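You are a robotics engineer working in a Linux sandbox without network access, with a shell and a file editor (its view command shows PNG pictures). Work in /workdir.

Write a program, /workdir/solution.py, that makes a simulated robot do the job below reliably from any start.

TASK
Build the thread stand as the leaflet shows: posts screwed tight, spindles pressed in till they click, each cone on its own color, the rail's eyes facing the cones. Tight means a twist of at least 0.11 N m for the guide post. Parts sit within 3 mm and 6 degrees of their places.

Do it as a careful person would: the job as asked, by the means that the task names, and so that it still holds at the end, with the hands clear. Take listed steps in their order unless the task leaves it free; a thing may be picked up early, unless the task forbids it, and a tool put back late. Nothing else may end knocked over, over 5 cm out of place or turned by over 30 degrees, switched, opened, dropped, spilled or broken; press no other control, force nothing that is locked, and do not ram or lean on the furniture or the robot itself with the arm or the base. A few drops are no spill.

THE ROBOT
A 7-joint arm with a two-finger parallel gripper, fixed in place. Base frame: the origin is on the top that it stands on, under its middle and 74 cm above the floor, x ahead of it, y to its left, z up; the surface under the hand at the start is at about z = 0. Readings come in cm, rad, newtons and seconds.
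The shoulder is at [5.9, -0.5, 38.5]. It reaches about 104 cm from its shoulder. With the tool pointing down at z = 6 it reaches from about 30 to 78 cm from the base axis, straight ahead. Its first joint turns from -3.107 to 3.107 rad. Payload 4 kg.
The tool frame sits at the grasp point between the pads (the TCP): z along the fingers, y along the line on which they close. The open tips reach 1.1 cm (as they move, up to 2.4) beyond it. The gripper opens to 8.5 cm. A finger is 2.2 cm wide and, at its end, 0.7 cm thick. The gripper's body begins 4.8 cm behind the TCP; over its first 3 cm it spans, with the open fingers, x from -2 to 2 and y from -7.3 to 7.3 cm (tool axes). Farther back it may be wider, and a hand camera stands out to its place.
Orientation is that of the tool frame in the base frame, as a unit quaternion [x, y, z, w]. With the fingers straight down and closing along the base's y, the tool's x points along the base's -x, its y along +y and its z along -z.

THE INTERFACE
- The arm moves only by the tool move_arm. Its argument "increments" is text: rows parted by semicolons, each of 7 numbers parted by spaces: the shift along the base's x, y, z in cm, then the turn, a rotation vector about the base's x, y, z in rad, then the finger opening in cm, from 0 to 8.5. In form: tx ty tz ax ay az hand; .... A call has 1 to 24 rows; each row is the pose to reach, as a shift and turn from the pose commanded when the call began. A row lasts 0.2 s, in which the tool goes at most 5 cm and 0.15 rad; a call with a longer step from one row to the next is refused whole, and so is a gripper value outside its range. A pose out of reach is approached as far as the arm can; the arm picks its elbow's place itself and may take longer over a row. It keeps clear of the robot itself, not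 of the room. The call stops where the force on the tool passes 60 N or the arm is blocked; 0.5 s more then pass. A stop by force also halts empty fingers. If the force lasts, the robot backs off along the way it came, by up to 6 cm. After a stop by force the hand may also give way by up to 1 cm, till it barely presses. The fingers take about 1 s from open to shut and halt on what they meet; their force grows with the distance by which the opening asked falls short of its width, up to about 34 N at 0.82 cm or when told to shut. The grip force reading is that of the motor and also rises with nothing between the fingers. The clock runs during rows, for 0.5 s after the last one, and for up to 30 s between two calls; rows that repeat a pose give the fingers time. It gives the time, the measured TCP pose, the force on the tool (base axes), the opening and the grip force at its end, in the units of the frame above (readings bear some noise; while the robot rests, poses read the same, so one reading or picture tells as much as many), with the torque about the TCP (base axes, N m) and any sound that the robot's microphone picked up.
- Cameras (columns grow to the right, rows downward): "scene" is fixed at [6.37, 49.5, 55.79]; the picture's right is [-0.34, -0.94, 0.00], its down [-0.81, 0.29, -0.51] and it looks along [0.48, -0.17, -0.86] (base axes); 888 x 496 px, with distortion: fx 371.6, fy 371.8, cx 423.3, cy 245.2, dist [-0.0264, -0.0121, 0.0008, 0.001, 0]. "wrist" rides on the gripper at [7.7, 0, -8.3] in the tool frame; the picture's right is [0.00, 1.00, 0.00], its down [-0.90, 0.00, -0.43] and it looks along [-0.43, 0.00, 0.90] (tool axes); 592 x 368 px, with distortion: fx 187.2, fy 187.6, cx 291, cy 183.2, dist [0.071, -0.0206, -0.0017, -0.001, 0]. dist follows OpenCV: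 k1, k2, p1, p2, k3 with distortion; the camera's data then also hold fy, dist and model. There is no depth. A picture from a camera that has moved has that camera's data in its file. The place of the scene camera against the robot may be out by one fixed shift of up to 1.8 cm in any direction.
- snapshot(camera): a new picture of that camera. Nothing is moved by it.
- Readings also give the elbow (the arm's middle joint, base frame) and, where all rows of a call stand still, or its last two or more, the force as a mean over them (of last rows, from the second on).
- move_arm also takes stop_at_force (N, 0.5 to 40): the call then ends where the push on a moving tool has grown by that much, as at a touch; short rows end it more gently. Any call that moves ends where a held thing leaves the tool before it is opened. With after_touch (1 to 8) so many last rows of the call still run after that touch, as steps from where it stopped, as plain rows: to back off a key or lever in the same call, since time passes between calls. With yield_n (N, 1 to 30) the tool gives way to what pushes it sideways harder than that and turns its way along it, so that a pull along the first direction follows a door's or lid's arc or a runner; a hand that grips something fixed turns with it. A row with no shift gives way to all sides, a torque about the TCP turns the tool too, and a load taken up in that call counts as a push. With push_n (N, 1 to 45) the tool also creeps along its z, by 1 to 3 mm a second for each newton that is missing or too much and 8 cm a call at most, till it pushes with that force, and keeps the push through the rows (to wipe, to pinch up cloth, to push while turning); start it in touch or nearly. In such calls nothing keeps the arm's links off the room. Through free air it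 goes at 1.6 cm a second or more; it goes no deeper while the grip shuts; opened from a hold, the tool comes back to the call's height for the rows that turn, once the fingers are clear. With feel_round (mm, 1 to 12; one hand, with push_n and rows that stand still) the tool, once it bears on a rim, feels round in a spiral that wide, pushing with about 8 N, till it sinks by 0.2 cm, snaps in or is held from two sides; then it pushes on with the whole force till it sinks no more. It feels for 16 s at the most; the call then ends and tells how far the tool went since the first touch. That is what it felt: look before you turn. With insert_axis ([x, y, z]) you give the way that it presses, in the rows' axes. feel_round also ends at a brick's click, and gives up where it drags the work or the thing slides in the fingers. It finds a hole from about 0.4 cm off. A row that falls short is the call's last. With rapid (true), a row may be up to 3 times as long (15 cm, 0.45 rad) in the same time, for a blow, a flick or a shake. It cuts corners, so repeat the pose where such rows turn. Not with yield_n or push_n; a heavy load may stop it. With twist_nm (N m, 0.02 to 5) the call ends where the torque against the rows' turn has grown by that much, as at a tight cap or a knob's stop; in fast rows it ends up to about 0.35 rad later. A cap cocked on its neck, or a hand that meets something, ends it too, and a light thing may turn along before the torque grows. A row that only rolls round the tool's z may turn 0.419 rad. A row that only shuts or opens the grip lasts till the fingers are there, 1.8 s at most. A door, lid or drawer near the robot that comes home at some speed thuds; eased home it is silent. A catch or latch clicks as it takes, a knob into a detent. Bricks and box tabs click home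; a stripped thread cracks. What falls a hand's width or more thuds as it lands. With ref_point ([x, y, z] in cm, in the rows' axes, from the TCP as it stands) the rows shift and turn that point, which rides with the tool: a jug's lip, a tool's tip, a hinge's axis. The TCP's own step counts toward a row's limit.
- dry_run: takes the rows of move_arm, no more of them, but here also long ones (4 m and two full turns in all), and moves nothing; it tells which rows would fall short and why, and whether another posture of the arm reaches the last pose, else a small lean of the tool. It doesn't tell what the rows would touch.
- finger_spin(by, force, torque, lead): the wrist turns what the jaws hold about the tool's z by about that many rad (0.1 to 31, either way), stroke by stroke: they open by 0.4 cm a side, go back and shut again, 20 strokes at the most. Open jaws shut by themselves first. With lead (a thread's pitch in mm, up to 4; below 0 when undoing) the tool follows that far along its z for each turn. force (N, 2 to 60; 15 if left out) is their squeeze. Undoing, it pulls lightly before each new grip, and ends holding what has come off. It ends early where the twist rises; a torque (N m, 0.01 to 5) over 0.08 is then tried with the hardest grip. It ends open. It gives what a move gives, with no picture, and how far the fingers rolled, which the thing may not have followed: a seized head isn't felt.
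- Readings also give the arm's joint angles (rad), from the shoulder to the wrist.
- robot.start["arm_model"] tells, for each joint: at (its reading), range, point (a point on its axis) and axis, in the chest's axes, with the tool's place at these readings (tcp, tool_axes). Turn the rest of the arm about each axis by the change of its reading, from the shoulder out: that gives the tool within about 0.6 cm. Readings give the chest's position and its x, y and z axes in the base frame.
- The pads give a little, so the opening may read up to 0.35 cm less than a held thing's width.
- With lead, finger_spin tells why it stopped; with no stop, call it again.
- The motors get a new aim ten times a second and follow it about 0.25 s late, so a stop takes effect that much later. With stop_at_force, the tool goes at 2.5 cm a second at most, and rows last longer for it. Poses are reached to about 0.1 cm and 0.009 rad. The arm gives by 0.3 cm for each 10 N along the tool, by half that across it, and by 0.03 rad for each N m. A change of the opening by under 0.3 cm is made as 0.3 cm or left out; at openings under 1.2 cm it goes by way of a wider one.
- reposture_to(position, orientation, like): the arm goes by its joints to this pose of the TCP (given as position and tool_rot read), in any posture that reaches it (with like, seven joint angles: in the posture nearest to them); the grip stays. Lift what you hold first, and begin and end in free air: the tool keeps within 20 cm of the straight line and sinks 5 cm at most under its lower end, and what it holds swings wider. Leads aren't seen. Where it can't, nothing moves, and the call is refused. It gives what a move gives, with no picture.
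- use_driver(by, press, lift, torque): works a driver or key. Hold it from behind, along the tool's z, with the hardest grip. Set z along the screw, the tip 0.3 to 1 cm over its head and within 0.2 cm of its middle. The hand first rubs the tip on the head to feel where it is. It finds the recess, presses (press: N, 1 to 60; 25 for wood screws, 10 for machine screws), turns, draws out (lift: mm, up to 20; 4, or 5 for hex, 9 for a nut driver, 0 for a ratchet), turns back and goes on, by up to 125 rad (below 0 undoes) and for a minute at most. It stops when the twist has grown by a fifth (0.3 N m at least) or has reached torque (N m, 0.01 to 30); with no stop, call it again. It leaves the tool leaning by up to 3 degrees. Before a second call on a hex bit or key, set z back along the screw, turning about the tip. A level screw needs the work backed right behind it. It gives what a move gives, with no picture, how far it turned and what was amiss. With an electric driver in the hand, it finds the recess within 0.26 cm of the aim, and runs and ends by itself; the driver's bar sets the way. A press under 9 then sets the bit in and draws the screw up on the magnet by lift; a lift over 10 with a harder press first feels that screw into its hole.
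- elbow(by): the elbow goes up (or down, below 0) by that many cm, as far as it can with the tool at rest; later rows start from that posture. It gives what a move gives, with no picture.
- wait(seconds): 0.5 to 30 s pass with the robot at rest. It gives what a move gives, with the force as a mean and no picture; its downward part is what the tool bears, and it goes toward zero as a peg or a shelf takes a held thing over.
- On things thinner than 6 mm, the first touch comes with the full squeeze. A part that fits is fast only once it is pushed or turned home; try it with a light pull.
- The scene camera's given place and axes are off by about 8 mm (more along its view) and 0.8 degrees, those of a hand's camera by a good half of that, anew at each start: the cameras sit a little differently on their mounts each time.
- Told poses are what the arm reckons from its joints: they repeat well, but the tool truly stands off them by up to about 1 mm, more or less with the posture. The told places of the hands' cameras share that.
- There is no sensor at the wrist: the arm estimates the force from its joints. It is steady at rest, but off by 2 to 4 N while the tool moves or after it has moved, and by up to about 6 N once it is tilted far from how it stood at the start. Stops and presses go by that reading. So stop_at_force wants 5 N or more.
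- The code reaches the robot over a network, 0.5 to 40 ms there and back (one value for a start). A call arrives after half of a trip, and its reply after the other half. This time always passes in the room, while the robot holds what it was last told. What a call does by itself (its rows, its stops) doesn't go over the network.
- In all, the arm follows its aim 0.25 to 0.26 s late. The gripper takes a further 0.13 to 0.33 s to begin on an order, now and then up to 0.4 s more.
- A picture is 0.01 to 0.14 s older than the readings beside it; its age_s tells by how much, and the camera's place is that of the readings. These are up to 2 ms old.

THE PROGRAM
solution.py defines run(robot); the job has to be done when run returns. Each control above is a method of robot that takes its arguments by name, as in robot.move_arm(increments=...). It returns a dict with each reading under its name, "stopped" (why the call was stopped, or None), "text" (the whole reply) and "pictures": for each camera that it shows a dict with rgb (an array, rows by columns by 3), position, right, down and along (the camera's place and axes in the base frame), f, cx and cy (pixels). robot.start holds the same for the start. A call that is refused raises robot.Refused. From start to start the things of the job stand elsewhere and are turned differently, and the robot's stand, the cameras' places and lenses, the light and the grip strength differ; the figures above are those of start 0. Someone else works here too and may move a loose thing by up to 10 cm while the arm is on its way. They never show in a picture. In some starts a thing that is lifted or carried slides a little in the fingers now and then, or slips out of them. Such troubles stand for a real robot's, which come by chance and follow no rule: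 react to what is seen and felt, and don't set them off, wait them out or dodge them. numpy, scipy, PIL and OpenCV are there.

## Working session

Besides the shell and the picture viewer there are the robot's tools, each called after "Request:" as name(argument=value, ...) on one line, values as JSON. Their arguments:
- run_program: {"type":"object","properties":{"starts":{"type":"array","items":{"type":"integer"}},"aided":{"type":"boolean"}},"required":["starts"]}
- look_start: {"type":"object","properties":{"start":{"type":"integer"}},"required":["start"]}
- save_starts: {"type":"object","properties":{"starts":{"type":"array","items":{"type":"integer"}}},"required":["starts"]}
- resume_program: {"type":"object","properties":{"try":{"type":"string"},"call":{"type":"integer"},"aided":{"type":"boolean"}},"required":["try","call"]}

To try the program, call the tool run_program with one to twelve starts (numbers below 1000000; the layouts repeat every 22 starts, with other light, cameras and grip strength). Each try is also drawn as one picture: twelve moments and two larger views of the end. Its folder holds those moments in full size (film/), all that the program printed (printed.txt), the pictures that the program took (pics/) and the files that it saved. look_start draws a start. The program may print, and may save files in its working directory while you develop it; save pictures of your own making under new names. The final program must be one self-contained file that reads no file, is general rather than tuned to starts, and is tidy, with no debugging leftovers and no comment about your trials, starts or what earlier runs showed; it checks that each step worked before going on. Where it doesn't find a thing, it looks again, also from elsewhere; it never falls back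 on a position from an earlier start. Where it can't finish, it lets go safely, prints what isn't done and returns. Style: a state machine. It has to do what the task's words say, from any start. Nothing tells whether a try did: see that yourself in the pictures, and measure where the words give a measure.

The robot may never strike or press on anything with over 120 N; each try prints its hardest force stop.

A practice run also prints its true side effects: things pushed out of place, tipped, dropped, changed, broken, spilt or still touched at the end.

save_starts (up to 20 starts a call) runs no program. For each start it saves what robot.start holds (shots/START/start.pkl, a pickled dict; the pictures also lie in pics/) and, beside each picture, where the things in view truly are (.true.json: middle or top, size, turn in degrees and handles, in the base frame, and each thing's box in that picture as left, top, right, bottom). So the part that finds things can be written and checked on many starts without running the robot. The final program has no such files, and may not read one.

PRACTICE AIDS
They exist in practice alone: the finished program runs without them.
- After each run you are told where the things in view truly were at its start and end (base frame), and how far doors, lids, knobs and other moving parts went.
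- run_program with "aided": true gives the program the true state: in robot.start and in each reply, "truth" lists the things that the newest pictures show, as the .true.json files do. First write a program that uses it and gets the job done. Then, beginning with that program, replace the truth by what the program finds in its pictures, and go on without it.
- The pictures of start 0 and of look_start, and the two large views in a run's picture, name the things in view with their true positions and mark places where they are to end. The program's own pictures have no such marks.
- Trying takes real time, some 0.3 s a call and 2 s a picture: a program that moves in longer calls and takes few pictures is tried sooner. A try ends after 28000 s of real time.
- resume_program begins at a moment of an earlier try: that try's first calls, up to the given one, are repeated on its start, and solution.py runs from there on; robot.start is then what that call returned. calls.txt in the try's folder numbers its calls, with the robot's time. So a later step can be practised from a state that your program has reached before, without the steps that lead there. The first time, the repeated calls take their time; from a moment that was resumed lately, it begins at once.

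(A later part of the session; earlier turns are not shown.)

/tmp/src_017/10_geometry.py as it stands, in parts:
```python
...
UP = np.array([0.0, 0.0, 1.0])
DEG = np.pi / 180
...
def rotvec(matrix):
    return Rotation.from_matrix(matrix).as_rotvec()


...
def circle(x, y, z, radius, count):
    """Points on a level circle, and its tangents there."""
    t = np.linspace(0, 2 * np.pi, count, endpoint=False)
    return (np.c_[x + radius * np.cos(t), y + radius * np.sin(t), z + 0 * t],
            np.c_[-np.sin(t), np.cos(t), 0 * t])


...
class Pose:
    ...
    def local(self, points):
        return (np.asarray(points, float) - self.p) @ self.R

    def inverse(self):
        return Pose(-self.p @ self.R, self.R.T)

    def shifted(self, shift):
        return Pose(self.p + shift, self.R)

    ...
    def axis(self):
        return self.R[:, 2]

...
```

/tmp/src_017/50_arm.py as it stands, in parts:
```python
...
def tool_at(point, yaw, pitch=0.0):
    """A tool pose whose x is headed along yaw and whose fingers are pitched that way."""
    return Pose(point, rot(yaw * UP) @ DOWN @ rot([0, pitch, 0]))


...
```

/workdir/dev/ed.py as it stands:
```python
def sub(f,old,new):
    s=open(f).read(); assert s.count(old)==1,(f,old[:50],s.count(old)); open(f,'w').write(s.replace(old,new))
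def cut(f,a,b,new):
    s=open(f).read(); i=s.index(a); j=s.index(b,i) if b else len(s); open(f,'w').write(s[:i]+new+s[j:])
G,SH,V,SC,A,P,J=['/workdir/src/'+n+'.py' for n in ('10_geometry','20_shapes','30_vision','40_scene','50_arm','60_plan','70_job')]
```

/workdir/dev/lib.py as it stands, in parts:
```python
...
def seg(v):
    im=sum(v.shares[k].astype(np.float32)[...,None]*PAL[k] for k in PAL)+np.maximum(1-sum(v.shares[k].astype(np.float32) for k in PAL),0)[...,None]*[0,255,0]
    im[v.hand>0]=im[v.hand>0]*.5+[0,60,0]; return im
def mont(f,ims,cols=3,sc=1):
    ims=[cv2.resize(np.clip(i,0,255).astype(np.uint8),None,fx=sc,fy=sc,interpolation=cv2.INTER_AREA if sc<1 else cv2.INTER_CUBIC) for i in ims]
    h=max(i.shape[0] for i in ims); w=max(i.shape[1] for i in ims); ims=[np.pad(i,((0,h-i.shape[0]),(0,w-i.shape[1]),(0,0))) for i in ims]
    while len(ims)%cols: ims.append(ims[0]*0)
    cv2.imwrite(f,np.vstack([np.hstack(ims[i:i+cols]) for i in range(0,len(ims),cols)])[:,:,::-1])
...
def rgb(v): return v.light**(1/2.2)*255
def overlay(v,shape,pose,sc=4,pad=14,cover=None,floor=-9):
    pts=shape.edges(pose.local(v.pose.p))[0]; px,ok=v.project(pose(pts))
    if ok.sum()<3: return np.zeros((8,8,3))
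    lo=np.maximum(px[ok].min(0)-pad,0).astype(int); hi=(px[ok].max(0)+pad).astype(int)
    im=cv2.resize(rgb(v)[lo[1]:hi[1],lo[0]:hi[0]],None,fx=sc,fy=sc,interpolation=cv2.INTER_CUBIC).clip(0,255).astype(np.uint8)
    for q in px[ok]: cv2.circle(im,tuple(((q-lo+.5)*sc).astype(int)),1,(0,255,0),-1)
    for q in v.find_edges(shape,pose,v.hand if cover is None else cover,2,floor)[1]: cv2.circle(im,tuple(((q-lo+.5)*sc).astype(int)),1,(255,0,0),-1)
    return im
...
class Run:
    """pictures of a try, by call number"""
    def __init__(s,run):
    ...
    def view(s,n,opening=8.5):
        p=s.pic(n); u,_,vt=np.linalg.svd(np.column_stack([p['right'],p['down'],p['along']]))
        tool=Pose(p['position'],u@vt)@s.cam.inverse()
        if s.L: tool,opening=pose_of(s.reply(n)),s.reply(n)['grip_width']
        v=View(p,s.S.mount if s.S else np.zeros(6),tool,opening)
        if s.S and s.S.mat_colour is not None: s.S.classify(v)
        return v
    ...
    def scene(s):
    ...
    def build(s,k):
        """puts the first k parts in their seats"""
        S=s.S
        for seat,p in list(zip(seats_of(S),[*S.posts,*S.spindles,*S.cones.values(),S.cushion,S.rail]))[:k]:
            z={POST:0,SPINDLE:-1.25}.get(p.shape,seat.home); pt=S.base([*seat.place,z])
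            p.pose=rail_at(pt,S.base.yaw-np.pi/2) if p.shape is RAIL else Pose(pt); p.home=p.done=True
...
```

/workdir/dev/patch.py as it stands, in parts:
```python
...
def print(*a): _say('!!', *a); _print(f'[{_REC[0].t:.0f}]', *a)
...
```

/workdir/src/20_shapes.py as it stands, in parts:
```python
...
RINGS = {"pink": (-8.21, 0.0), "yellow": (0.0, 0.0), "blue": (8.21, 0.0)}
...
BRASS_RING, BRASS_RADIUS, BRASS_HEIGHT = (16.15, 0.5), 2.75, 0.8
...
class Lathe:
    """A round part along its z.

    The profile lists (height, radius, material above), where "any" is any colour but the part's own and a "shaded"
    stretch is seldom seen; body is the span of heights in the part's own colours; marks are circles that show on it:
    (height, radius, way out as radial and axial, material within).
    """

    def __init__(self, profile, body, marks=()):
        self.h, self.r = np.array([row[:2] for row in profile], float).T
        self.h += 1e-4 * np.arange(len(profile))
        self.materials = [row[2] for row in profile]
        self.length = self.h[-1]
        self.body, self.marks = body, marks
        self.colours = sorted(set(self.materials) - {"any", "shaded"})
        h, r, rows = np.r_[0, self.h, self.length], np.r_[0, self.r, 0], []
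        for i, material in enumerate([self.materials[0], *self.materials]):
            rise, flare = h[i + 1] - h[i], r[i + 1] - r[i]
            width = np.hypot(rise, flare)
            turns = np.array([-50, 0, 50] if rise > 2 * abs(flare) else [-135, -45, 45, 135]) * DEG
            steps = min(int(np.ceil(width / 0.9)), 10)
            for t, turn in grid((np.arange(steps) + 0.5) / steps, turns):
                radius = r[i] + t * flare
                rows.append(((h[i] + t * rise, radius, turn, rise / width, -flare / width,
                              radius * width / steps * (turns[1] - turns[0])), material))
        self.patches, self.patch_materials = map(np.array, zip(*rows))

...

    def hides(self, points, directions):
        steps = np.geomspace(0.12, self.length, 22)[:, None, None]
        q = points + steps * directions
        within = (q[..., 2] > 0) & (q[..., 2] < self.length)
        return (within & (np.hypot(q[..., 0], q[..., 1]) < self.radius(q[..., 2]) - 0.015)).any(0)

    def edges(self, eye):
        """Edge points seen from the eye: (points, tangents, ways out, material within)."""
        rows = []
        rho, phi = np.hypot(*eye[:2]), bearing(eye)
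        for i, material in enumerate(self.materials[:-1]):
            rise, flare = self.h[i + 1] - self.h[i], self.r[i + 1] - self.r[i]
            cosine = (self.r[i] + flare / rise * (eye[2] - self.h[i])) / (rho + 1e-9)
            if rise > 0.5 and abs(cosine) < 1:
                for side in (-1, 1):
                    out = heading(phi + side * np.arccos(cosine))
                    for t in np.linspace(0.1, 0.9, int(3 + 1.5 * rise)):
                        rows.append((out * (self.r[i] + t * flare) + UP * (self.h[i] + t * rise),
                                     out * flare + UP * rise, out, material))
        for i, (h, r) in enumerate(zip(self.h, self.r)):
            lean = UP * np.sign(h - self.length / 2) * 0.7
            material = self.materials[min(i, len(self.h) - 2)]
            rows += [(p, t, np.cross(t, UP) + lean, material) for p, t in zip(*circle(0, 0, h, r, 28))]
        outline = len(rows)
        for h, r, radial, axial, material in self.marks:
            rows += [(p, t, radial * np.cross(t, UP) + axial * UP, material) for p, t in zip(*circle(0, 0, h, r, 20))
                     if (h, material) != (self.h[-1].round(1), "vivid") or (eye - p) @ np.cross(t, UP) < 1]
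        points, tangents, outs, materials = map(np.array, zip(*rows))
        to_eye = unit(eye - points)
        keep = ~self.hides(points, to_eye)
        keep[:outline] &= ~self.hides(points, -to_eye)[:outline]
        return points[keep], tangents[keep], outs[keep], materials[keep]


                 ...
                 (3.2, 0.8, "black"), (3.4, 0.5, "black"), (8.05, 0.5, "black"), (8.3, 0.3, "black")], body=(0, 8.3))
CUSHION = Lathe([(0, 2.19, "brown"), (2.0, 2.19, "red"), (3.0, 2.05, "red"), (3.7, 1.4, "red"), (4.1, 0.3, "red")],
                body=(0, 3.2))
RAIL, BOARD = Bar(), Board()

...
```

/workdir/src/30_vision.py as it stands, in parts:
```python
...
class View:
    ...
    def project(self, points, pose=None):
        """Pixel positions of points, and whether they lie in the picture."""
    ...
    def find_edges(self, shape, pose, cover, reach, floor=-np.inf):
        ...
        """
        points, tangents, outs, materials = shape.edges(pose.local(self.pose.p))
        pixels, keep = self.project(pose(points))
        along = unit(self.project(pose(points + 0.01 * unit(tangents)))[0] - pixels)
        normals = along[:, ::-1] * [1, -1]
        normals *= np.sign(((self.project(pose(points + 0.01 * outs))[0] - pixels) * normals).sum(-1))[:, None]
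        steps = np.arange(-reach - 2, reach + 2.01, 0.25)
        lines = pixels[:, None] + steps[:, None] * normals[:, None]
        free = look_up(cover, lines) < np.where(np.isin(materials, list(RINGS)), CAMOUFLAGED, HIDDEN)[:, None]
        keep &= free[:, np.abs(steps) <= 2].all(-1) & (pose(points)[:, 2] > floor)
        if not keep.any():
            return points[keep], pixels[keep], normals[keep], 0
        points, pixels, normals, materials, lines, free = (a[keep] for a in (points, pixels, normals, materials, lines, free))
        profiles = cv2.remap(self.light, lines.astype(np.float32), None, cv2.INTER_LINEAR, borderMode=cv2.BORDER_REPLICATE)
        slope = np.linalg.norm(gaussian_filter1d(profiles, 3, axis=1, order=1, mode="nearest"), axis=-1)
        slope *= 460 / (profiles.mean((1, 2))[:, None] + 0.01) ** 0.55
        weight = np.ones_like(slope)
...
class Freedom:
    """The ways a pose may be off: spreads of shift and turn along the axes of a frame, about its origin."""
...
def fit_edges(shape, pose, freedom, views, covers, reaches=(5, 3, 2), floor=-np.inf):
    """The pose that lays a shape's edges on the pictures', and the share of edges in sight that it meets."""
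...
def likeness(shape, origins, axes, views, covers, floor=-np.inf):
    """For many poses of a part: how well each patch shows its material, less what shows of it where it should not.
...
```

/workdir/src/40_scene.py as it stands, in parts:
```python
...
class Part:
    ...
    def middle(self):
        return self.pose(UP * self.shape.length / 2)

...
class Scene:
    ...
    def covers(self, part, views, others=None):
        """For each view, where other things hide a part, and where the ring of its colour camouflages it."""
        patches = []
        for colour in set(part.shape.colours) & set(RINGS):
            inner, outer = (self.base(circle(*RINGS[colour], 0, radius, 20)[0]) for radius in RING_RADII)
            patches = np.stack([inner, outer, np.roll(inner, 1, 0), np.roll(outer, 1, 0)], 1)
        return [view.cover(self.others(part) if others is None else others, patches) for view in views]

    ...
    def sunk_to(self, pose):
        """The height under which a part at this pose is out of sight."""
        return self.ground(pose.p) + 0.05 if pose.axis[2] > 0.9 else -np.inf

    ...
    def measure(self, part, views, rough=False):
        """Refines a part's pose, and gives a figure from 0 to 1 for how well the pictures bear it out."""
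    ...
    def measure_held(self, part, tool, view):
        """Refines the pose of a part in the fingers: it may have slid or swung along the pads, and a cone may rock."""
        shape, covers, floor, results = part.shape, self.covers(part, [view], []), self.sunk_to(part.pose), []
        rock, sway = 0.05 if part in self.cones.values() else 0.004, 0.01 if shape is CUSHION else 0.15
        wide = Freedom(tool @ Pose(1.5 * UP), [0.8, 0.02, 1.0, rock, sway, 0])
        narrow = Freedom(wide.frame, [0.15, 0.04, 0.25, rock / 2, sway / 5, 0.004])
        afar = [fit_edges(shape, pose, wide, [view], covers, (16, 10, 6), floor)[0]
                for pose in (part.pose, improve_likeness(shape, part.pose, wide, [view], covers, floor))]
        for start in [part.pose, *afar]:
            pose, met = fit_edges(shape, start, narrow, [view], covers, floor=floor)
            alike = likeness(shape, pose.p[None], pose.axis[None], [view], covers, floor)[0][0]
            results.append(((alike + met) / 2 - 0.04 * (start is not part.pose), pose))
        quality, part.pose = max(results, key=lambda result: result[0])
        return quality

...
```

View /workdir/v/a.png

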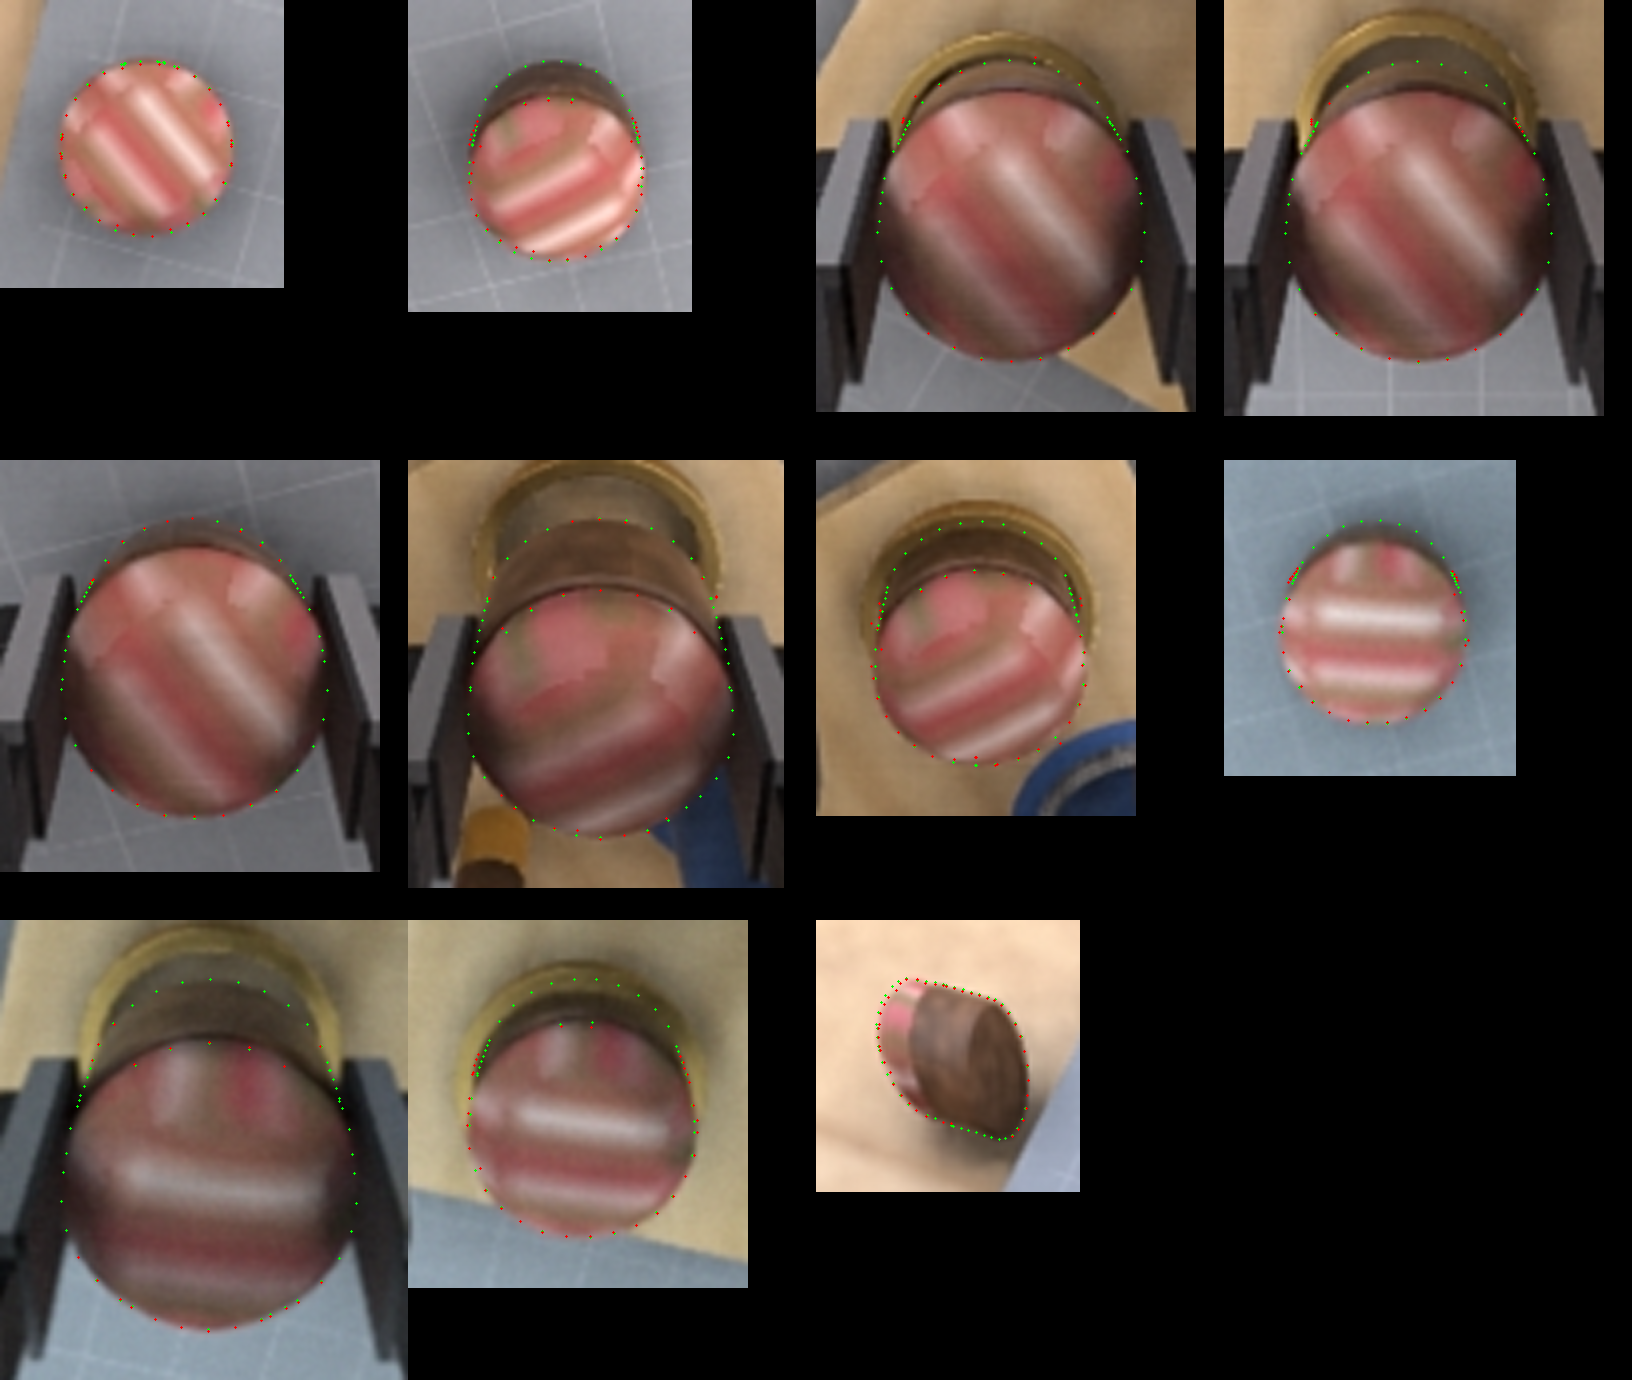

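```bash
cd /workdir; python3 - <<'E'
exec(open('/workdir/dev/ed.py').read())
cut(SH,'CUSHION = Lathe','RAIL, BOARD','''CUSHION = Lathe([(0, 2.19, "brown"), (2.0, 2.19, "shaded"), (2.0, 1.9, "red"), (2.7, 2.12, "red"), (3.15, 2.05, "red"),
                 (3.6, 1.7, "red"), (3.95, 1.15, "red"), (4.1, 0.3, "red")], body=(0, 3.2), foot=2.1)
''')
sub(SH,'''    (height, radius, way out as radial and axial, material within).
''','''    (height, radius, way out as radial and axial, material within). What lies above the foot stands out against it.
''')
sub(SH,'def __init__(self, profile, body, marks=()):','def __init__(self, profile, body, marks=(), foot=0.0):')
sub(SH,'self.body, self.marks = body, marks','self.body, self.marks, self.foot = body, marks, foot')
sub(SH,'def hides(self, points, directions):','def hides(self, points, directions, lowest=0.0):')
sub(SH,'within = (q[..., 2] > 0) &','within = (q[..., 2] > lowest) &')
sub(SH,'~self.hides(points, -to_eye)[:outline]','~self.hides(points, -to_eye, self.foot * (points[:, 2] > self.foot))[:outline]')
E
cat > /tmp/e6.py <<'E'
exec(open('/workdir/dev/lib.py').read())
ims=[]
for run,ns in (('017_start1',[(300,20),(303,20),(339,20),(363,0)]),('017_start8',[(372,10)])):
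    R=Run(run); S=R.scene(); R.build(8); p=S.cushion
    for n,pitch in ns:
        v=R.view(n,4.3); nom=v.tool@tool_at(3.25*UP,0,pitch*DEG).inverse()
        for off in ([0,0,0],[.6,0,0],[0,0,-.7],[-.4,0,.5]):
            p.pose=nom.shifted(v.tool.R@off); q=S.measure_held(p,v.tool,v)
            if not any(off): ims.append(overlay(v,p.shape,p.pose,4,25))
            print(n,f'q {q:.2f}',v.tool.local(p.pose.p)-v.tool.local(nom.p),rotvec(v.tool.R.T@p.pose.R@nom.R.T@v.tool.R)/DEG, S.base.local(p.pose.p)-[*BRASS_RING,0])
    n=368 if run[-1]=='1' else 378
    v=R.view(n,5.6); p.pose=Pose(S.base([*BRASS_RING,0])); print('seated',S.measure(p,[v]),S.base.local(p.pose.p)); ims.append(overlay(v,p.shape,p.pose,4,25))
mont('/workdir/v/a.png',ims,4,.75)
E
OMP_NUM_THREADS=1 python3 /tmp/e6.py
```

```text
300 q 0.63 [ 0.399 -0.082  0.019] [0.088 2.456 0.01 ] [-0.372 -0.073  2.65 ]
300 q 0.63 [ 0.372 -0.077  0.025] [0.004 2.05  0.01 ] [-0.355 -0.057  2.635]
300 q 0.63 [ 0.359 -0.074  0.028] [-0.025  1.863  0.005] [-0.346 -0.049  2.627]
300 q 0.62 [ 0.348 -0.075  0.032] [0.071 1.71  0.002] [-0.338 -0.046  2.62 ]
303 q 0.49 [ 0.206 -0.061  0.081] [-0.004  0.017  0.014] [0.195 0.026 2.279]
303 q 0.41 [ 0.556 -0.043 -0.07 ] [ 0.026  3.851 -0.016] [-0.105  0.044  2.515]
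303 q 0.41 [ 0.555 -0.043 -0.069] [ 0.009  3.861 -0.016] [-0.104  0.044  2.513]
303 q 0.48 [ 0.175 -0.056  0.114] [-0.005  0.009  0.017] [0.217 0.031 2.239]
339 q 0.76 [ 0.216 -0.065  0.071] [0.014 0.011 0.04 ] [15.44   6.256 -1.353]
339 q 0.75 [ 0.239 -0.066  0.047] [0.01  0.014 0.013] [15.436  6.235 -1.327]
339 q 0.72 [ 0.211 -0.072  0.064] [-0.012 -0.224  0.026] [15.448  6.26  -1.347]
339 q 0.76 [ 0.186 -0.065  0.106] [0.02  0.007 0.056] [15.447  6.282 -1.391]
363 q 0.29 [ 0.113 -0.038  0.058] [-0.011 -0.004  0.   ] [-0.097 -0.008  2.552]
363 q 0.25 [ 0.386  0.041 -0.036] [-0.01   0.001  0.014] [ 0.099 -0.212  2.647]
363 q 0.27 [ 0.142 -0.038  0.045] [-0.279  0.29  -0.002] [-0.072 -0.022  2.565]
363 q 0.27 [ 0.063 -0.033  0.124] [-0.004  0.     0.008] [-0.143  0.013  2.486]
seated 0.40274035604456343 [16.05   0.493  0.044]
372 q 0.46 [-0.074  0.04  -0.127] [ 0.    -0.006 -0.006] [-0.113 -0.031  2.629]
372 q 0.35 [ 0.148  0.054 -0.23 ] [ 0.188  2.167 -0.002] [-0.31  -0.068  2.769]
372 q 0.35 [ 0.153  0.05  -0.23 ] [ 0.296  2.242 -0.003] [-0.313 -0.074  2.77 ]
372 q 0.45 [-0.101  0.039 -0.106] [-0.005 -0.012 -0.016] [-0.09  -0.027  2.603]
seated 0.6478385607481693 [16.106  0.553 -0.024]
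```

View /workdir/v/a.png

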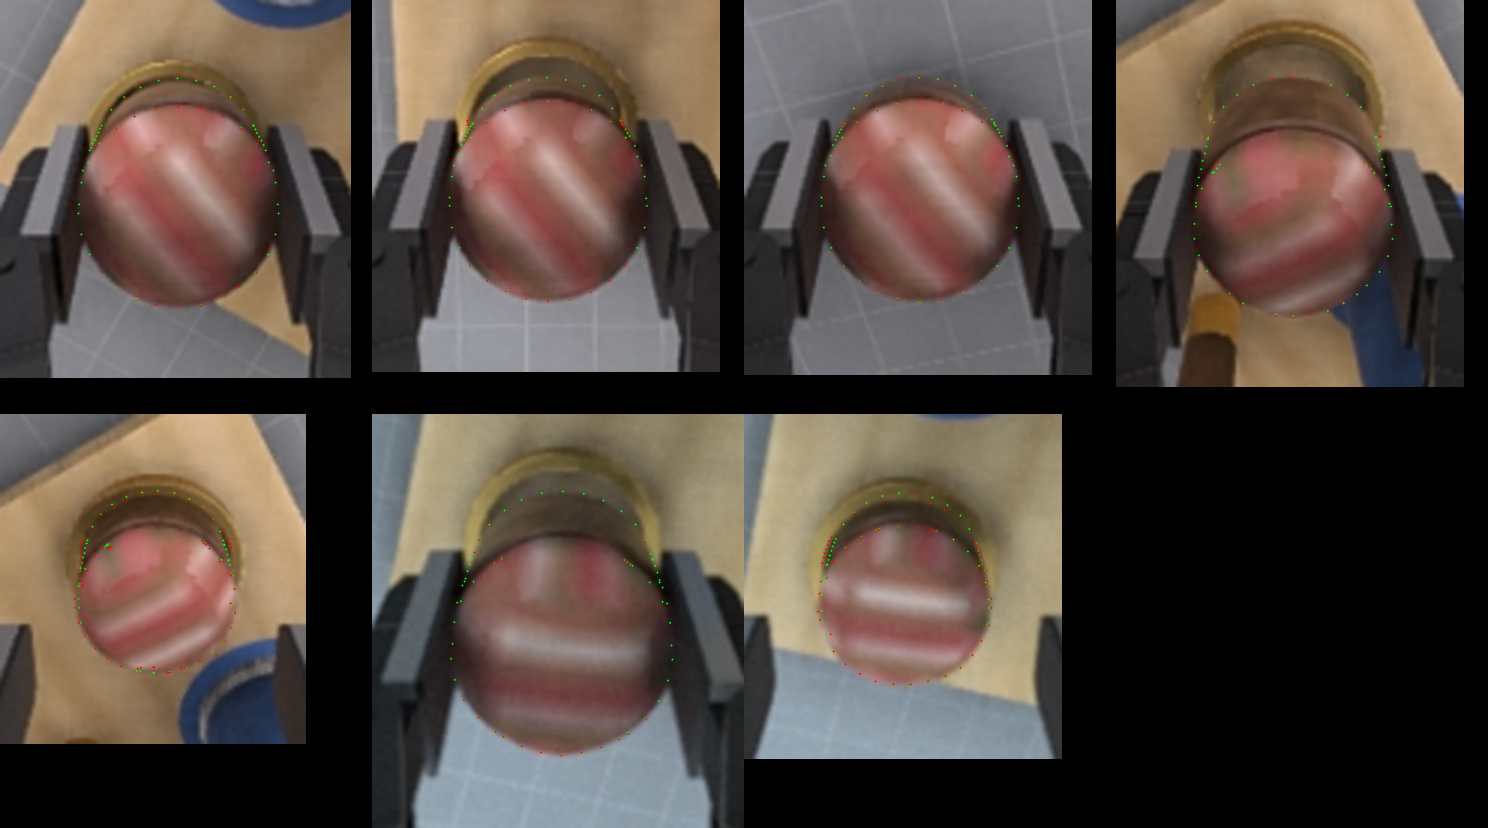

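```bash
cd /workdir; python3 - <<'E'
exec(open('/workdir/dev/ed.py').read())
sub(SH,'(4.1, 0.3, "red")], body=(0, 3.2), foot=2.1)','(4.1, 0.3, "red")], body=(0, 3.2),\n                marks=[(2.03, 1.91, 1, -0.5, "light")])')
sub(SH,' What lies above the foot stands out against it.','')
sub(SH,', marks=(), foot=0.0):',', marks=()):')
sub(SH,'self.body, self.marks, self.foot = body, marks, foot','self.body, self.marks = body, marks')
sub(SH,', lowest=0.0):','):')
sub(SH,'(q[..., 2] > lowest)','(q[..., 2] > 0)')
sub(SH,', self.foot * (points[:, 2] > self.foot))',')')
sub(SC,'0.01 if shape is CUSHION else 0.15','0 if shape is CUSHION else 0.15')
E
OMP_NUM_THREADS=1 python3 /tmp/e6.py; cat dev/mock.py
```

```text
300 q 0.58 [ 0.653 -0.086 -0.275] [0.145 0.    0.018] [-0.489 -0.147  3.012]
300 q 0.61 [ 0.676 -0.066 -0.294] [0.011 0.    0.015] [-0.512 -0.137  3.038]
300 q 0.57 [ 0.66  -0.082 -0.282] [0.024 0.    0.017] [-0.495 -0.146  3.022]
300 q 0.57 [ 0.651 -0.09  -0.273] [0.219 0.    0.02 ] [-0.486 -0.149  3.01 ]
303 q 0.54 [ 0.917 -0.087 -0.497] [ 0.074 -0.    -0.003] [-0.345 -0.004  3.019]
303 q 0.54 [ 0.92  -0.088 -0.499] [ 0.073 -0.    -0.003] [-0.347 -0.004  3.022]
303 q 0.54 [ 0.925 -0.08  -0.503] [-0.034  0.    -0.005] [-0.351  0.004  3.027]
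303 q 0.54 [ 0.93  -0.088 -0.507] [ 0.122 -0.    -0.003] [-0.355 -0.004  3.032]
339 q 0.72 [ 0.228 -0.067  0.062] [ 0.013 -0.     0.04 ] [15.439  6.245 -1.344]
339 q 0.68 [ 0.275 -0.06   0.018] [0.005 0.    0.005] [15.421  6.204 -1.296]
339 q 0.69 [ 0.226 -0.075  0.064] [-0.015 -0.     0.02 ] [15.447  6.244 -1.346]
339 q 0.67 [ 0.219 -0.079  0.07 ] [0.175 0.    0.017] [15.453  6.249 -1.352]
363 q 0.32 [ 0.128 -0.034  0.046] [-0.008  0.     0.   ] [-0.086 -0.018  2.564]
363 q 0.27 [ 0.116 -0.043  0.073] [-0.116  0.    -0.001] [-0.092 -0.004  2.537]
363 q 0.28 [ 0.13  -0.038  0.047] [-0.158  0.    -0.001] [-0.083 -0.016  2.562]
363 q 0.29 [ 0.075 -0.036  0.124] [-0.004  0.     0.008] [-0.131  0.01   2.486]
seated 0.41249312475843153 [16.058  0.507  0.05 ]
372 q 0.46 [-0.089  0.042 -0.118] [ 0.005 -0.    -0.003] [-0.1   -0.026  2.616]
372 q 0.42 [-0.069  0.046 -0.135] [0.049 0.    0.003] [-0.117 -0.026  2.637]
372 q 0.46 [-0.077  0.044 -0.129] [ 0.01   0.    -0.003] [-0.111 -0.027  2.63 ]
372 q 0.46 [-0.118  0.039 -0.092] [ 0.001  0.    -0.012] [-0.077 -0.023  2.586]
seated 0.5633072466728775 [16.068  0.525  0.016]
"""Kinematic mock: python3 dev/mock.py layout seed slip_prob [v]"""
import sys; sys.path.insert(0,'/workdir/dev')
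exec(open("/workdir/dev/lib.py").read())
DS=[0,1,2,8,12,15,17,18,23,26,31,33]
import copy, traceback
CAM=Pose(CAMERA,np.column_stack([[0,1,0],unit(np.array([-.9,0,-.43])),unit(np.array([-.43,0,.9]))]))
W=None
class View:
    def __init__(s,picture,mount,tool=None,opening=None):
        s.pose=tool@CAM if tool else Pose([6.4,49.5,55.8],np.column_stack([[-.34,-.94,0],[-.81,.29,-.51],[.48,-.17,-.86]])); s.tool=tool
        s.state=[(p,p.pose) for p in W.S.parts]
    def sees(s,pt):
        q=s.pose.local(pt); return q[2]>1 and abs(q[0]/q[2])<1.45 and abs(q[1]/q[2])<.9
def noisy(pose,sd=.05): return pose.shifted(W.rng.normal(0,sd,3))
def truths(part,views):
    for v in views[::-1]:
        for p,pose in v.state:
            if p.name==part.name and v.sees(pose(UP*p.shape.length/2)): yield pose
def as_seen(part,pose,like=None):
    if part.shape is RAIL:
        if like is not None and like.axis@pose.axis<0: pose=turned_over(pose)
        return noisy(pose)
    ref=like or along(pose.p,pose.axis)
    return noisy(Pose(pose.p,swing(ref.axis,pose.axis)@ref.R))
mid=lambda part,pose:pose(UP*part.shape.length/2)
def m_search(s,part,views,near=None,radius=np.inf):
    part.pose=None
    for pose in truths(part,views):
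        if all(np.linalg.norm(o.middle-mid(part,pose))>1.5 for o in s.others(part) if o.name==part.name) and (near is None or np.linalg.norm((mid(part,pose)-near)[:2])<radius):
            part.pose=as_seen(part,pose); return True
    return False
def m_measure(s,part,views,rough=False):
    for pose in truths(part,views):
        if np.linalg.norm(mid(part,pose)-part.middle)<(2 if rough else 1) and abs(pose.axis@part.pose.axis)>.95:
            part.pose=as_seen(part,pose,part.pose); return .8
    return .1
def m_held(s,part,tool,view):
    if W.held: part.pose=as_seen(part,W.held.pose,part.pose); return .7
    return .1
def m_missing(s,part,view):
    return view.sees(part.middle) and np.linalg.norm(part.middle-view.pose.p)<50 and not any(np.linalg.norm(mid(part,p)-part.middle)<3 for p in truths(part,[view]))
def m_track(s,views):
    if any(v.sees(W.S.base.p) for v in views): s.move_base(W.S.base.shifted(W.rng.normal(0,.02,3)*[1,1,0])); return True
    return False
Scene.search,Scene.measure,Scene.measure_held,Scene.is_missing,Scene.track_base=m_search,m_measure,m_held,m_missing,m_track
Scene.classify=lambda s,v:None; Scene.learn_colour=lambda s,v:None
search_base=lambda v,m,r:(W.S.base,.9); search_mat=lambda v,m:(W.S.mat,.9); search_bank=lambda v,m:W.S.bank
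calibrate=lambda v,b:(np.zeros(6),W.S.base,.1)
def square(p,tool,y):
    if p.shape is not RAIL: return y
    k=int(abs(p.pose.R[:,1]@tool.R[:,1])>.7); n=p.pose.R[:,k]*np.sign(p.pose.R[:,k]@tool.R[:,1]); R=swing(n,tool.R[:,1]); c=p.middle
    p.pose=Pose(c+R@(p.pose.p-c),R@p.pose.R); return tool.local(c)[1]+np.array([-1,1])*RAIL.half[k]
class World:
    mock=1
    class Refused(Exception): pass
    def __init__(s,lay,seed,slip):
        s.rng=np.random.default_rng(seed*100+lay); s.slip=slip; s.t=0; s.held=None; s.width=8.5; s.heard=None; s.F=0; s.mingap=(9,''); s.events=[]
        S=s.S=pickle.load(open(f'/workdir/dev/world{lay}.pkl','rb'))
        s.S=Scene(); s.S.base=Pose(*S['base']); s.S.mat=Pose(*S['mat']); s.S.bank=Bank(s.S.mat,*S['bank']); s.S.surveyed=True
        for p,q in zip(s.S.parts,S['parts']): p.pose=Pose(*q)
        s.S.add_holder(s.S.posts); s.S.add_holder(s.S.spindles)
        s.start=dict(S['start']); s.tool=s.aim=pose_of(s.start); s.q7=s.start['joint angles'][6]
        s.kin=Arm(s,s.S); s.seats=seats_of(s.S); s.fast=set()
    def reply(s,stopped=None,**k):
        r=dict(time_s=s.t,position=list(np.round(s.tool.p+s.rng.normal(0,.03,3),2)),tool_rot=list(Rotation.from_matrix(s.tool.R).as_quat()),contact_force=[0,0,round(s.F,1)],grip_width=round(s.width,2),stopped=stopped,heard=s.heard,text='',**k)
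        r['joint angles']=[0,0,0,0,0,0,s.q7]; s.heard=None; return r
    def snapshot(s,camera):
        return dict(pictures={camera:dict(rgb=np.zeros((2,2,3),np.uint8))},truth=[dict(name=_NM[p.name.split()[-1]],centre=p.middle+(p.pose.R[:,0]*1.05 if p.shape is RAIL else 0),tilt=round(angle_between(p.pose.axis,UP)/DEG)) for p in s.S.parts])
    def parse(s,inc,limit):
        rows=np.array([r.split() for r in inc.split(';')],float); assert 1<=len(rows)<=24,len(rows)
        poses=[Pose(s.aim.p+r[:3],rot(r[3:6])@s.aim.R) for r in rows]
        for a,b in zip([s.aim]+poses,poses):
            if limit and (np.linalg.norm(a.p-b.p)>5 or np.linalg.norm(rotvec(a.R@b.R.T))>.15): s.events.append('REFUSED'); raise s.Refused('step too long')
        return poses,rows[:,6]
    def dry_run(s,increments):
        poses,_=s.parse(increments,False); q=s.q7; bad=False
        for p in poses:
            q+=wrap(s.kin.roll(p)-q); bad|=abs(q)>3.05 or np.linalg.norm(s.kin.span(p))>73
        return dict(text='rows fall short' if bad else 'ok')
    def floor_gap(s,part,pose):
        """height of a part over its support, and the seat it is in"""
        S=s.S; loc=S.base.inverse()@pose; best=None
        for seat in s.seats:
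            if seat.shape is RAIL and part.shape is RAIL:
                h=np.array(sorted(loc(RAIL.hole_centres),key=lambda h:h[0])); off=np.linalg.norm(h[:,:2]-STUDS,axis=1).max(); z=h[:,2].min()-.65
                if off<1.2 and z>14: return z-(seat.home if off<.12 or z<15.7 else seat.entry),seat
            elif part.name==seat.parts[0].name and pose.axis[2]>.99:
                off=np.linalg.norm(loc.p[:2]-seat.place); tol={POST:.15,SPINDLE:.08,CUSHION:.12}.get(part.shape,.4)
                if off<.9: return loc.p[2]-((seat.home-.15*(part in s.fast and part.shape is SPINDLE)) if off<tol or loc.p[2]<seat.entry-.3 else seat.entry),seat
        if pose.axis[2]>.98:
            g=float(S.ground(pose.p)); return pose.p[2]-g+(1.4 if g==HOLDER_TOP and part.shape in(POST,SPINDLE) else 0),None
        b=part.shape.balls(); c=pose(b[:,:3]); return (c[:,2]-b[:,3]-S.ground(c)).min(),None
    def drop(s,part,msg):
        for _ in range(300):
            c=part.middle+s.rng.normal(0,4,3); lying=s.rng.random()<(.95 if part.shape in(POST,SPINDLE,RAIL) else .6) or part.shape is RAIL
            if lying:
                o,a=s.S.lying(part.shape,c[None],heading(s.rng.uniform(0,7))[None]); pose=along(o[0],a[0])
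                if part.shape is RAIL and s.rng.random()<.5: pose=pose@level([0,0,0],np.pi)
            else: pose=Pose(at_height(c,s.S.ground(c)))
            b=part.shape.balls()
            if s.S.clearance(pose(b[:,:3])+.12*UP,b[:,3],[part],10)>0: break
        part.pose=pose; s.events.append(f'{msg} {part.name} {"lying" if lying else "up"} z{part.middle[2]:.1f}'); _say('   WORLD',s.events[-1],part.middle)
    def fingers(s,want):
        if s.held and want>s.width+.2:
            p,s.held=s.held,None; gap,seat=s.floor_gap(p,p.pose)
            if gap>1.2 or (not seat and p.upright and p.shape in(POST,SPINDLE) and s.S.ground(p.pose.p)!=HOLDER_TOP): s.drop(p,'DROPPED')
            else: p.pose=p.pose.shifted(-gap*UP)
        if want<s.width and not s.held:
            for p in s.S.parts:
                pts=s.tool(grid([-1,0,1],np.arange(-4.2,4.2,.05),[-1,0,1,1.8])); inside=p.distance(pts)<=.001
                if inside.any():
                    y=s.tool.local(pts[inside])[:,1]
                    if want<np.ptp(y) and np.abs(y).max()<s.width/2+.1:
                        y=square(p,s.tool,y); p.pose=p.pose.shifted(-s.tool.R[:,1]*(y.max()+y.min())/2); s.held=p; s.grip=s.tool.inverse()@p.pose; s.width=np.ptp(y); s.z0=s.tool.p[2]; s.will=s.rng.random()<s.slip; s.when=s.rng.uniform(2,40); s.went=0
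        if not s.held: s.width=want
    def move_arm(s,increments,stop_at_force=None,push_n=None,feel_round=None,insert_axis=None):
        poses,hands=s.parse(increments,True); s.t+=.5; s.fingers(hands[0]); F0=s.F
        if feel_round and s.held:
            s.t+=10; gap,seat=s.floor_gap(s.held,s.held.pose); off=(s.S.base([*seat.place,0])-s.held.pose.p)*[1,1,0] if seat else UP
            if np.linalg.norm(off)<.35:
                s.tool=s.aim=s.tool.shifted(off); s.tool=s.aim=s.tool.shifted(-s.floor_gap(s.held,s.tool@s.grip)[0]*UP); s.held.pose=s.tool@s.grip
                return s.reply('it sank and bears again')
            return s.reply()
        for goal in poses:
            a=s.aim; n=int(np.linalg.norm(goal.p-a.p)/(.1 if stop_at_force else 1))+1; s.t+=.2
            for t in np.arange(1,n+1)/n:
                last=s.tool; s.aim=s.tool=Pose(a.p+t*(goal.p-a.p),rot(t*rotvec(goal.R@a.R.T))@a.R); s.F=0
                s.q7+=wrap(s.kin.roll(s.tool)-s.q7)
                if abs(s.q7)>3.1 or np.linalg.norm(s.kin.span(s.tool))>73.3: s.events.append(f'OUT OF REACH {_REC[0].n} {s.q7:.1f}')
                if s.held:
                    p=s.held; gap,seat=s.floor_gap(p,s.tool@s.grip)
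                    if p in s.fast: gap=(s.tool@s.grip).p[2]-p.pose.p[2]; s.tool=s.tool.shifted(-gap*UP); s.F=-18*gap
                    elif gap<0: s.tool=s.tool.shifted(-gap*UP); s.F=-18*gap
                    if seat and p.shape is SPINDLE and s.F>25 and p not in s.fast and (s.tool@s.grip).p[2]-s.S.base.p[2]<-1: s.fast.add(p); s.heard='snap'
                    p.pose=s.tool@s.grip; s.went+=np.linalg.norm(s.tool.p-last.p)
                    if s.will and s.went>s.when and gap>1.5:
                        s.held=None; s.width=0; s.drop(p,'slip'); s.aim=s.tool; return s.reply('the held thing left the tool')
                    if s.F>60 or stop_at_force and s.F-F0>stop_at_force: s.aim=s.tool; s.F=0; return s.reply('the force on the tool changed')
                if t==1:
                    b=hand_balls(s.width); c=s.tool(b[:,:3]); r=b[:,3]
                    for o in s.S.others(s.held):
                        g=(o.distance(c)-r).min()
                        if s.held and not(seat and (o.shape is SPINDLE or o.shape is POST and p.shape is RAIL)):
                            own=p.shape.balls(); g=min(g,(o.distance(p.pose(own[:,:3]))-own[:,3]).min())
                        if g<s.mingap[0] and s.width>.1: s.mingap=(round(float(g),2),o.name,_REC[0].n)
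                    g=min((c[:,2]-r-s.S.ground(c)).min(),(s.S.bank.distance(c)-r).min())
                    if g<s.mingap[0]: s.mingap=(round(float(g),2),'ground',_REC[0].n)
        return s.reply()
    def finger_spin(s,by,lead,torque):
        p=s.held; s.t+=120; s.held=None; s.width+=.8
        if p and s.floor_gap(p,p.pose)[1] and p.pose.p[2]-s.S.base.p[2]<.6:
            d=s.S.base.p[2]-p.pose.p[2]; p.pose=p.pose.shifted(d*UP); s.tool=s.aim=s.tool.shifted(d*UP); s.fast.add(p)
            return s.reply('the twist at the wrist rose to the torque asked for',**{'fingers rolled':25 if d<-.2 else .5})
        if p: s.drop(p,'SPUN OFF')
        return s.reply('the grip shut on nothing',**{'fingers rolled':1})
    def elbow(s,by): return s.reply()
_src=open('/workdir/dev/patch.py').read().replace('_LIMIT = 1300','_LIMIT = 4000'); exec(_src)
def one(lay,seed,slip,verbose=False):
    global W
    W=World(lay,seed,slip); _print(f'--- layout {lay} seed {seed}')
    try: run(W)
    except Exception: _print("".join(traceback.format_exc().splitlines(True)[-7:]))
    bad=[seat.name for seat in W.seats if not any(seat.holds(p,W.S.base) and (p in W.fast or p.shape not in(POST,SPINDLE)) for p in seat.parts)]
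    _print('RESULT',lay,seed,'OK' if not bad else f'FAIL {len(bad)} {bad[0]}','gap',W.mingap,[e for i,e in enumerate(W.events) if e not in W.events[i-1:i]])
    open(f'/tmp/mock_{lay}_{seed}.txt','w').write('\n'.join(_LINES))
if __name__=='__main__':
    for lay in (sorted(DS) if sys.argv[1]=='all' else map(int,sys.argv[1].split(','))): one(lay,int(sys.argv[2]),float(sys.argv[3]))
```

```bash
cd /workdir; python3 - <<'E'
exec(open('/workdir/dev/ed.py').read())
sub(V,'np.isin(materials, list(RINGS))','np.isin(materials, [*RINGS, "brown"])')
sub(SC,'''        patches = []
        for colour''','''        patches = []
        if part is self.cushion:
            patches = [self.base(np.vstack([circle(*BRASS_RING, z, BRASS_RADIUS, 20)[0] for z in (0, BRASS_HEIGHT)]))]
        for colour''')
sub(SC,'where the ring of its colour camouflages it','where the ring that it belongs in camouflages it')
E
OMP_NUM_THREADS=1 python3 /tmp/e6.py
```

```text
300 q 0.81 [ 0.07  -0.044  0.191] [-0.003 -0.     0.009] [-0.175  0.085  2.375]
300 q 0.78 [ 0.217 -0.057  0.071] [-0.159 -0.     0.001] [-0.253  0.025  2.538]
300 q 0.79 [ 0.131 -0.053  0.141] [-0.128 -0.     0.003] [-0.206  0.057  2.443]
300 q 0.77 [ 0.063 -0.047  0.195] [-0.016 -0.     0.004] [-0.17   0.086  2.369]
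303 q 0.82 [ 0.089 -0.044  0.174] [-0.003  0.     0.01 ] [0.285 0.044 2.159]
303 q 0.81 [ 0.437 -0.055 -0.107] [-0.004  0.    -0.008] [0.02  0.032 2.52 ]
303 q 0.78 [ 0.098 -0.051  0.167] [-0.058 -0.     0.004] [0.278 0.037 2.168]
303 q 0.78 [ 0.056 -0.051  0.2  ] [-0.001 -0.     0.005] [0.309 0.037 2.126]
339 q 0.72 [ 0.228 -0.067  0.062] [ 0.013 -0.     0.04 ] [15.439  6.245 -1.344]
339 q 0.68 [ 0.275 -0.06   0.018] [0.005 0.    0.005] [15.421  6.204 -1.296]
339 q 0.69 [ 0.226 -0.075  0.064] [-0.015 -0.     0.02 ] [15.447  6.244 -1.346]
339 q 0.67 [ 0.219 -0.079  0.07 ] [0.175 0.    0.017] [15.453  6.249 -1.352]
363 q 0.45 [ 0.144 -0.038  0.033] [-0.005 -0.    -0.   ] [-0.071 -0.023  2.577]
363 q 0.42 [ 0.147 -0.052  0.035] [-0.002 -0.    -0.001] [-0.06  -0.012  2.575]
363 q 0.39 [ 0.125 -0.048  0.074] [-0.095  0.    -0.   ] [-0.082 -0.005  2.536]
363 q 0.40 [ 0.064 -0.037  0.137] [-0.     0.     0.009] [-0.14   0.016  2.472]
seated 0.0 [16.039  0.507  0.033]
372 q 0.79 [-0.086  0.045 -0.12 ] [ 0.    -0.    -0.007] [-0.104 -0.024  2.62 ]
372 q 0.75 [-0.088  0.05  -0.119] [ 0.019 -0.    -0.004] [-0.103 -0.018  2.618]
372 q 0.75 [-0.088  0.052 -0.12 ] [-0.035  0.    -0.004] [-0.104 -0.017  2.619]
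372 q 0.79 [-0.101  0.044 -0.107] [-0.003  0.    -0.017] [-0.092 -0.021  2.604]
seated 0.6403113659346883 [16.09   0.539 -0.006]
```

```bash
cd /workdir; cat > /tmp/e9.py <<'E'
exec(open('/workdir/dev/lib.py').read())
ims=[]
for run,ns in (('017_start1',[(368,5.6),(409,8.5),(413,8.5)]),('017_start8',[(378,5.6),(411,8.5),(415,8.5)])):
    R=Run(run); S=R.scene(); R.build(9); p=S.cushion
    for n,w in ns:
        v=R.view(n,w); p.pose=Pose(S.base([*BRASS_RING,0])); cv=S.covers(p,[v]); fl=S.sunk_to(p.pose); q=S.measure(p,[v])
        print(n,q,likeness(p.shape,p.pose.p[None],p.pose.axis[None],[v],cv,fl),fit_edges(p.shape,p.pose,Freedom(p.pose,[.1,.1,0,0,0,0]),[v],cv,floor=fl)[1],S.base.local(p.pose.p))
        c=v.project(p.middle[None])[0][0].astype(int); sl=np.s_[max(c[1]-45,0):c[1]+45,max(c[0]-45,0):c[0]+45]
        ims+=[rgb(v)[sl],seg(v)[sl]]
mont('/workdir/v/a.png',ims,6,2.5)
E
OMP_NUM_THREADS=1 python3 /tmp/e9.py
```

```text
368 0.0 (array([0.069]), array([0.316])) 0.6451612903225806 [16.039  0.507  0.033]
409 0.6757217101615812 (array([0.693]), array([0.278])) 0.8 [16.153  0.48   0.023]
413 0.4919162358706605 (array([0.636]), array([0.237])) 0.5925925925925926 [16.034  0.441  0.027]
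378 0.6403113659346883 (array([0.58]), array([0.323])) 0.76 [16.09   0.539 -0.006]
411 0.6164647693028332 (array([0.69]), array([0.275])) 0.64 [16.146  0.53  -0.031]
415 0.6498901519759498 (array([0.693]), array([0.267])) 0.7560975609756098 [16.011  0.493 -0.039]
```

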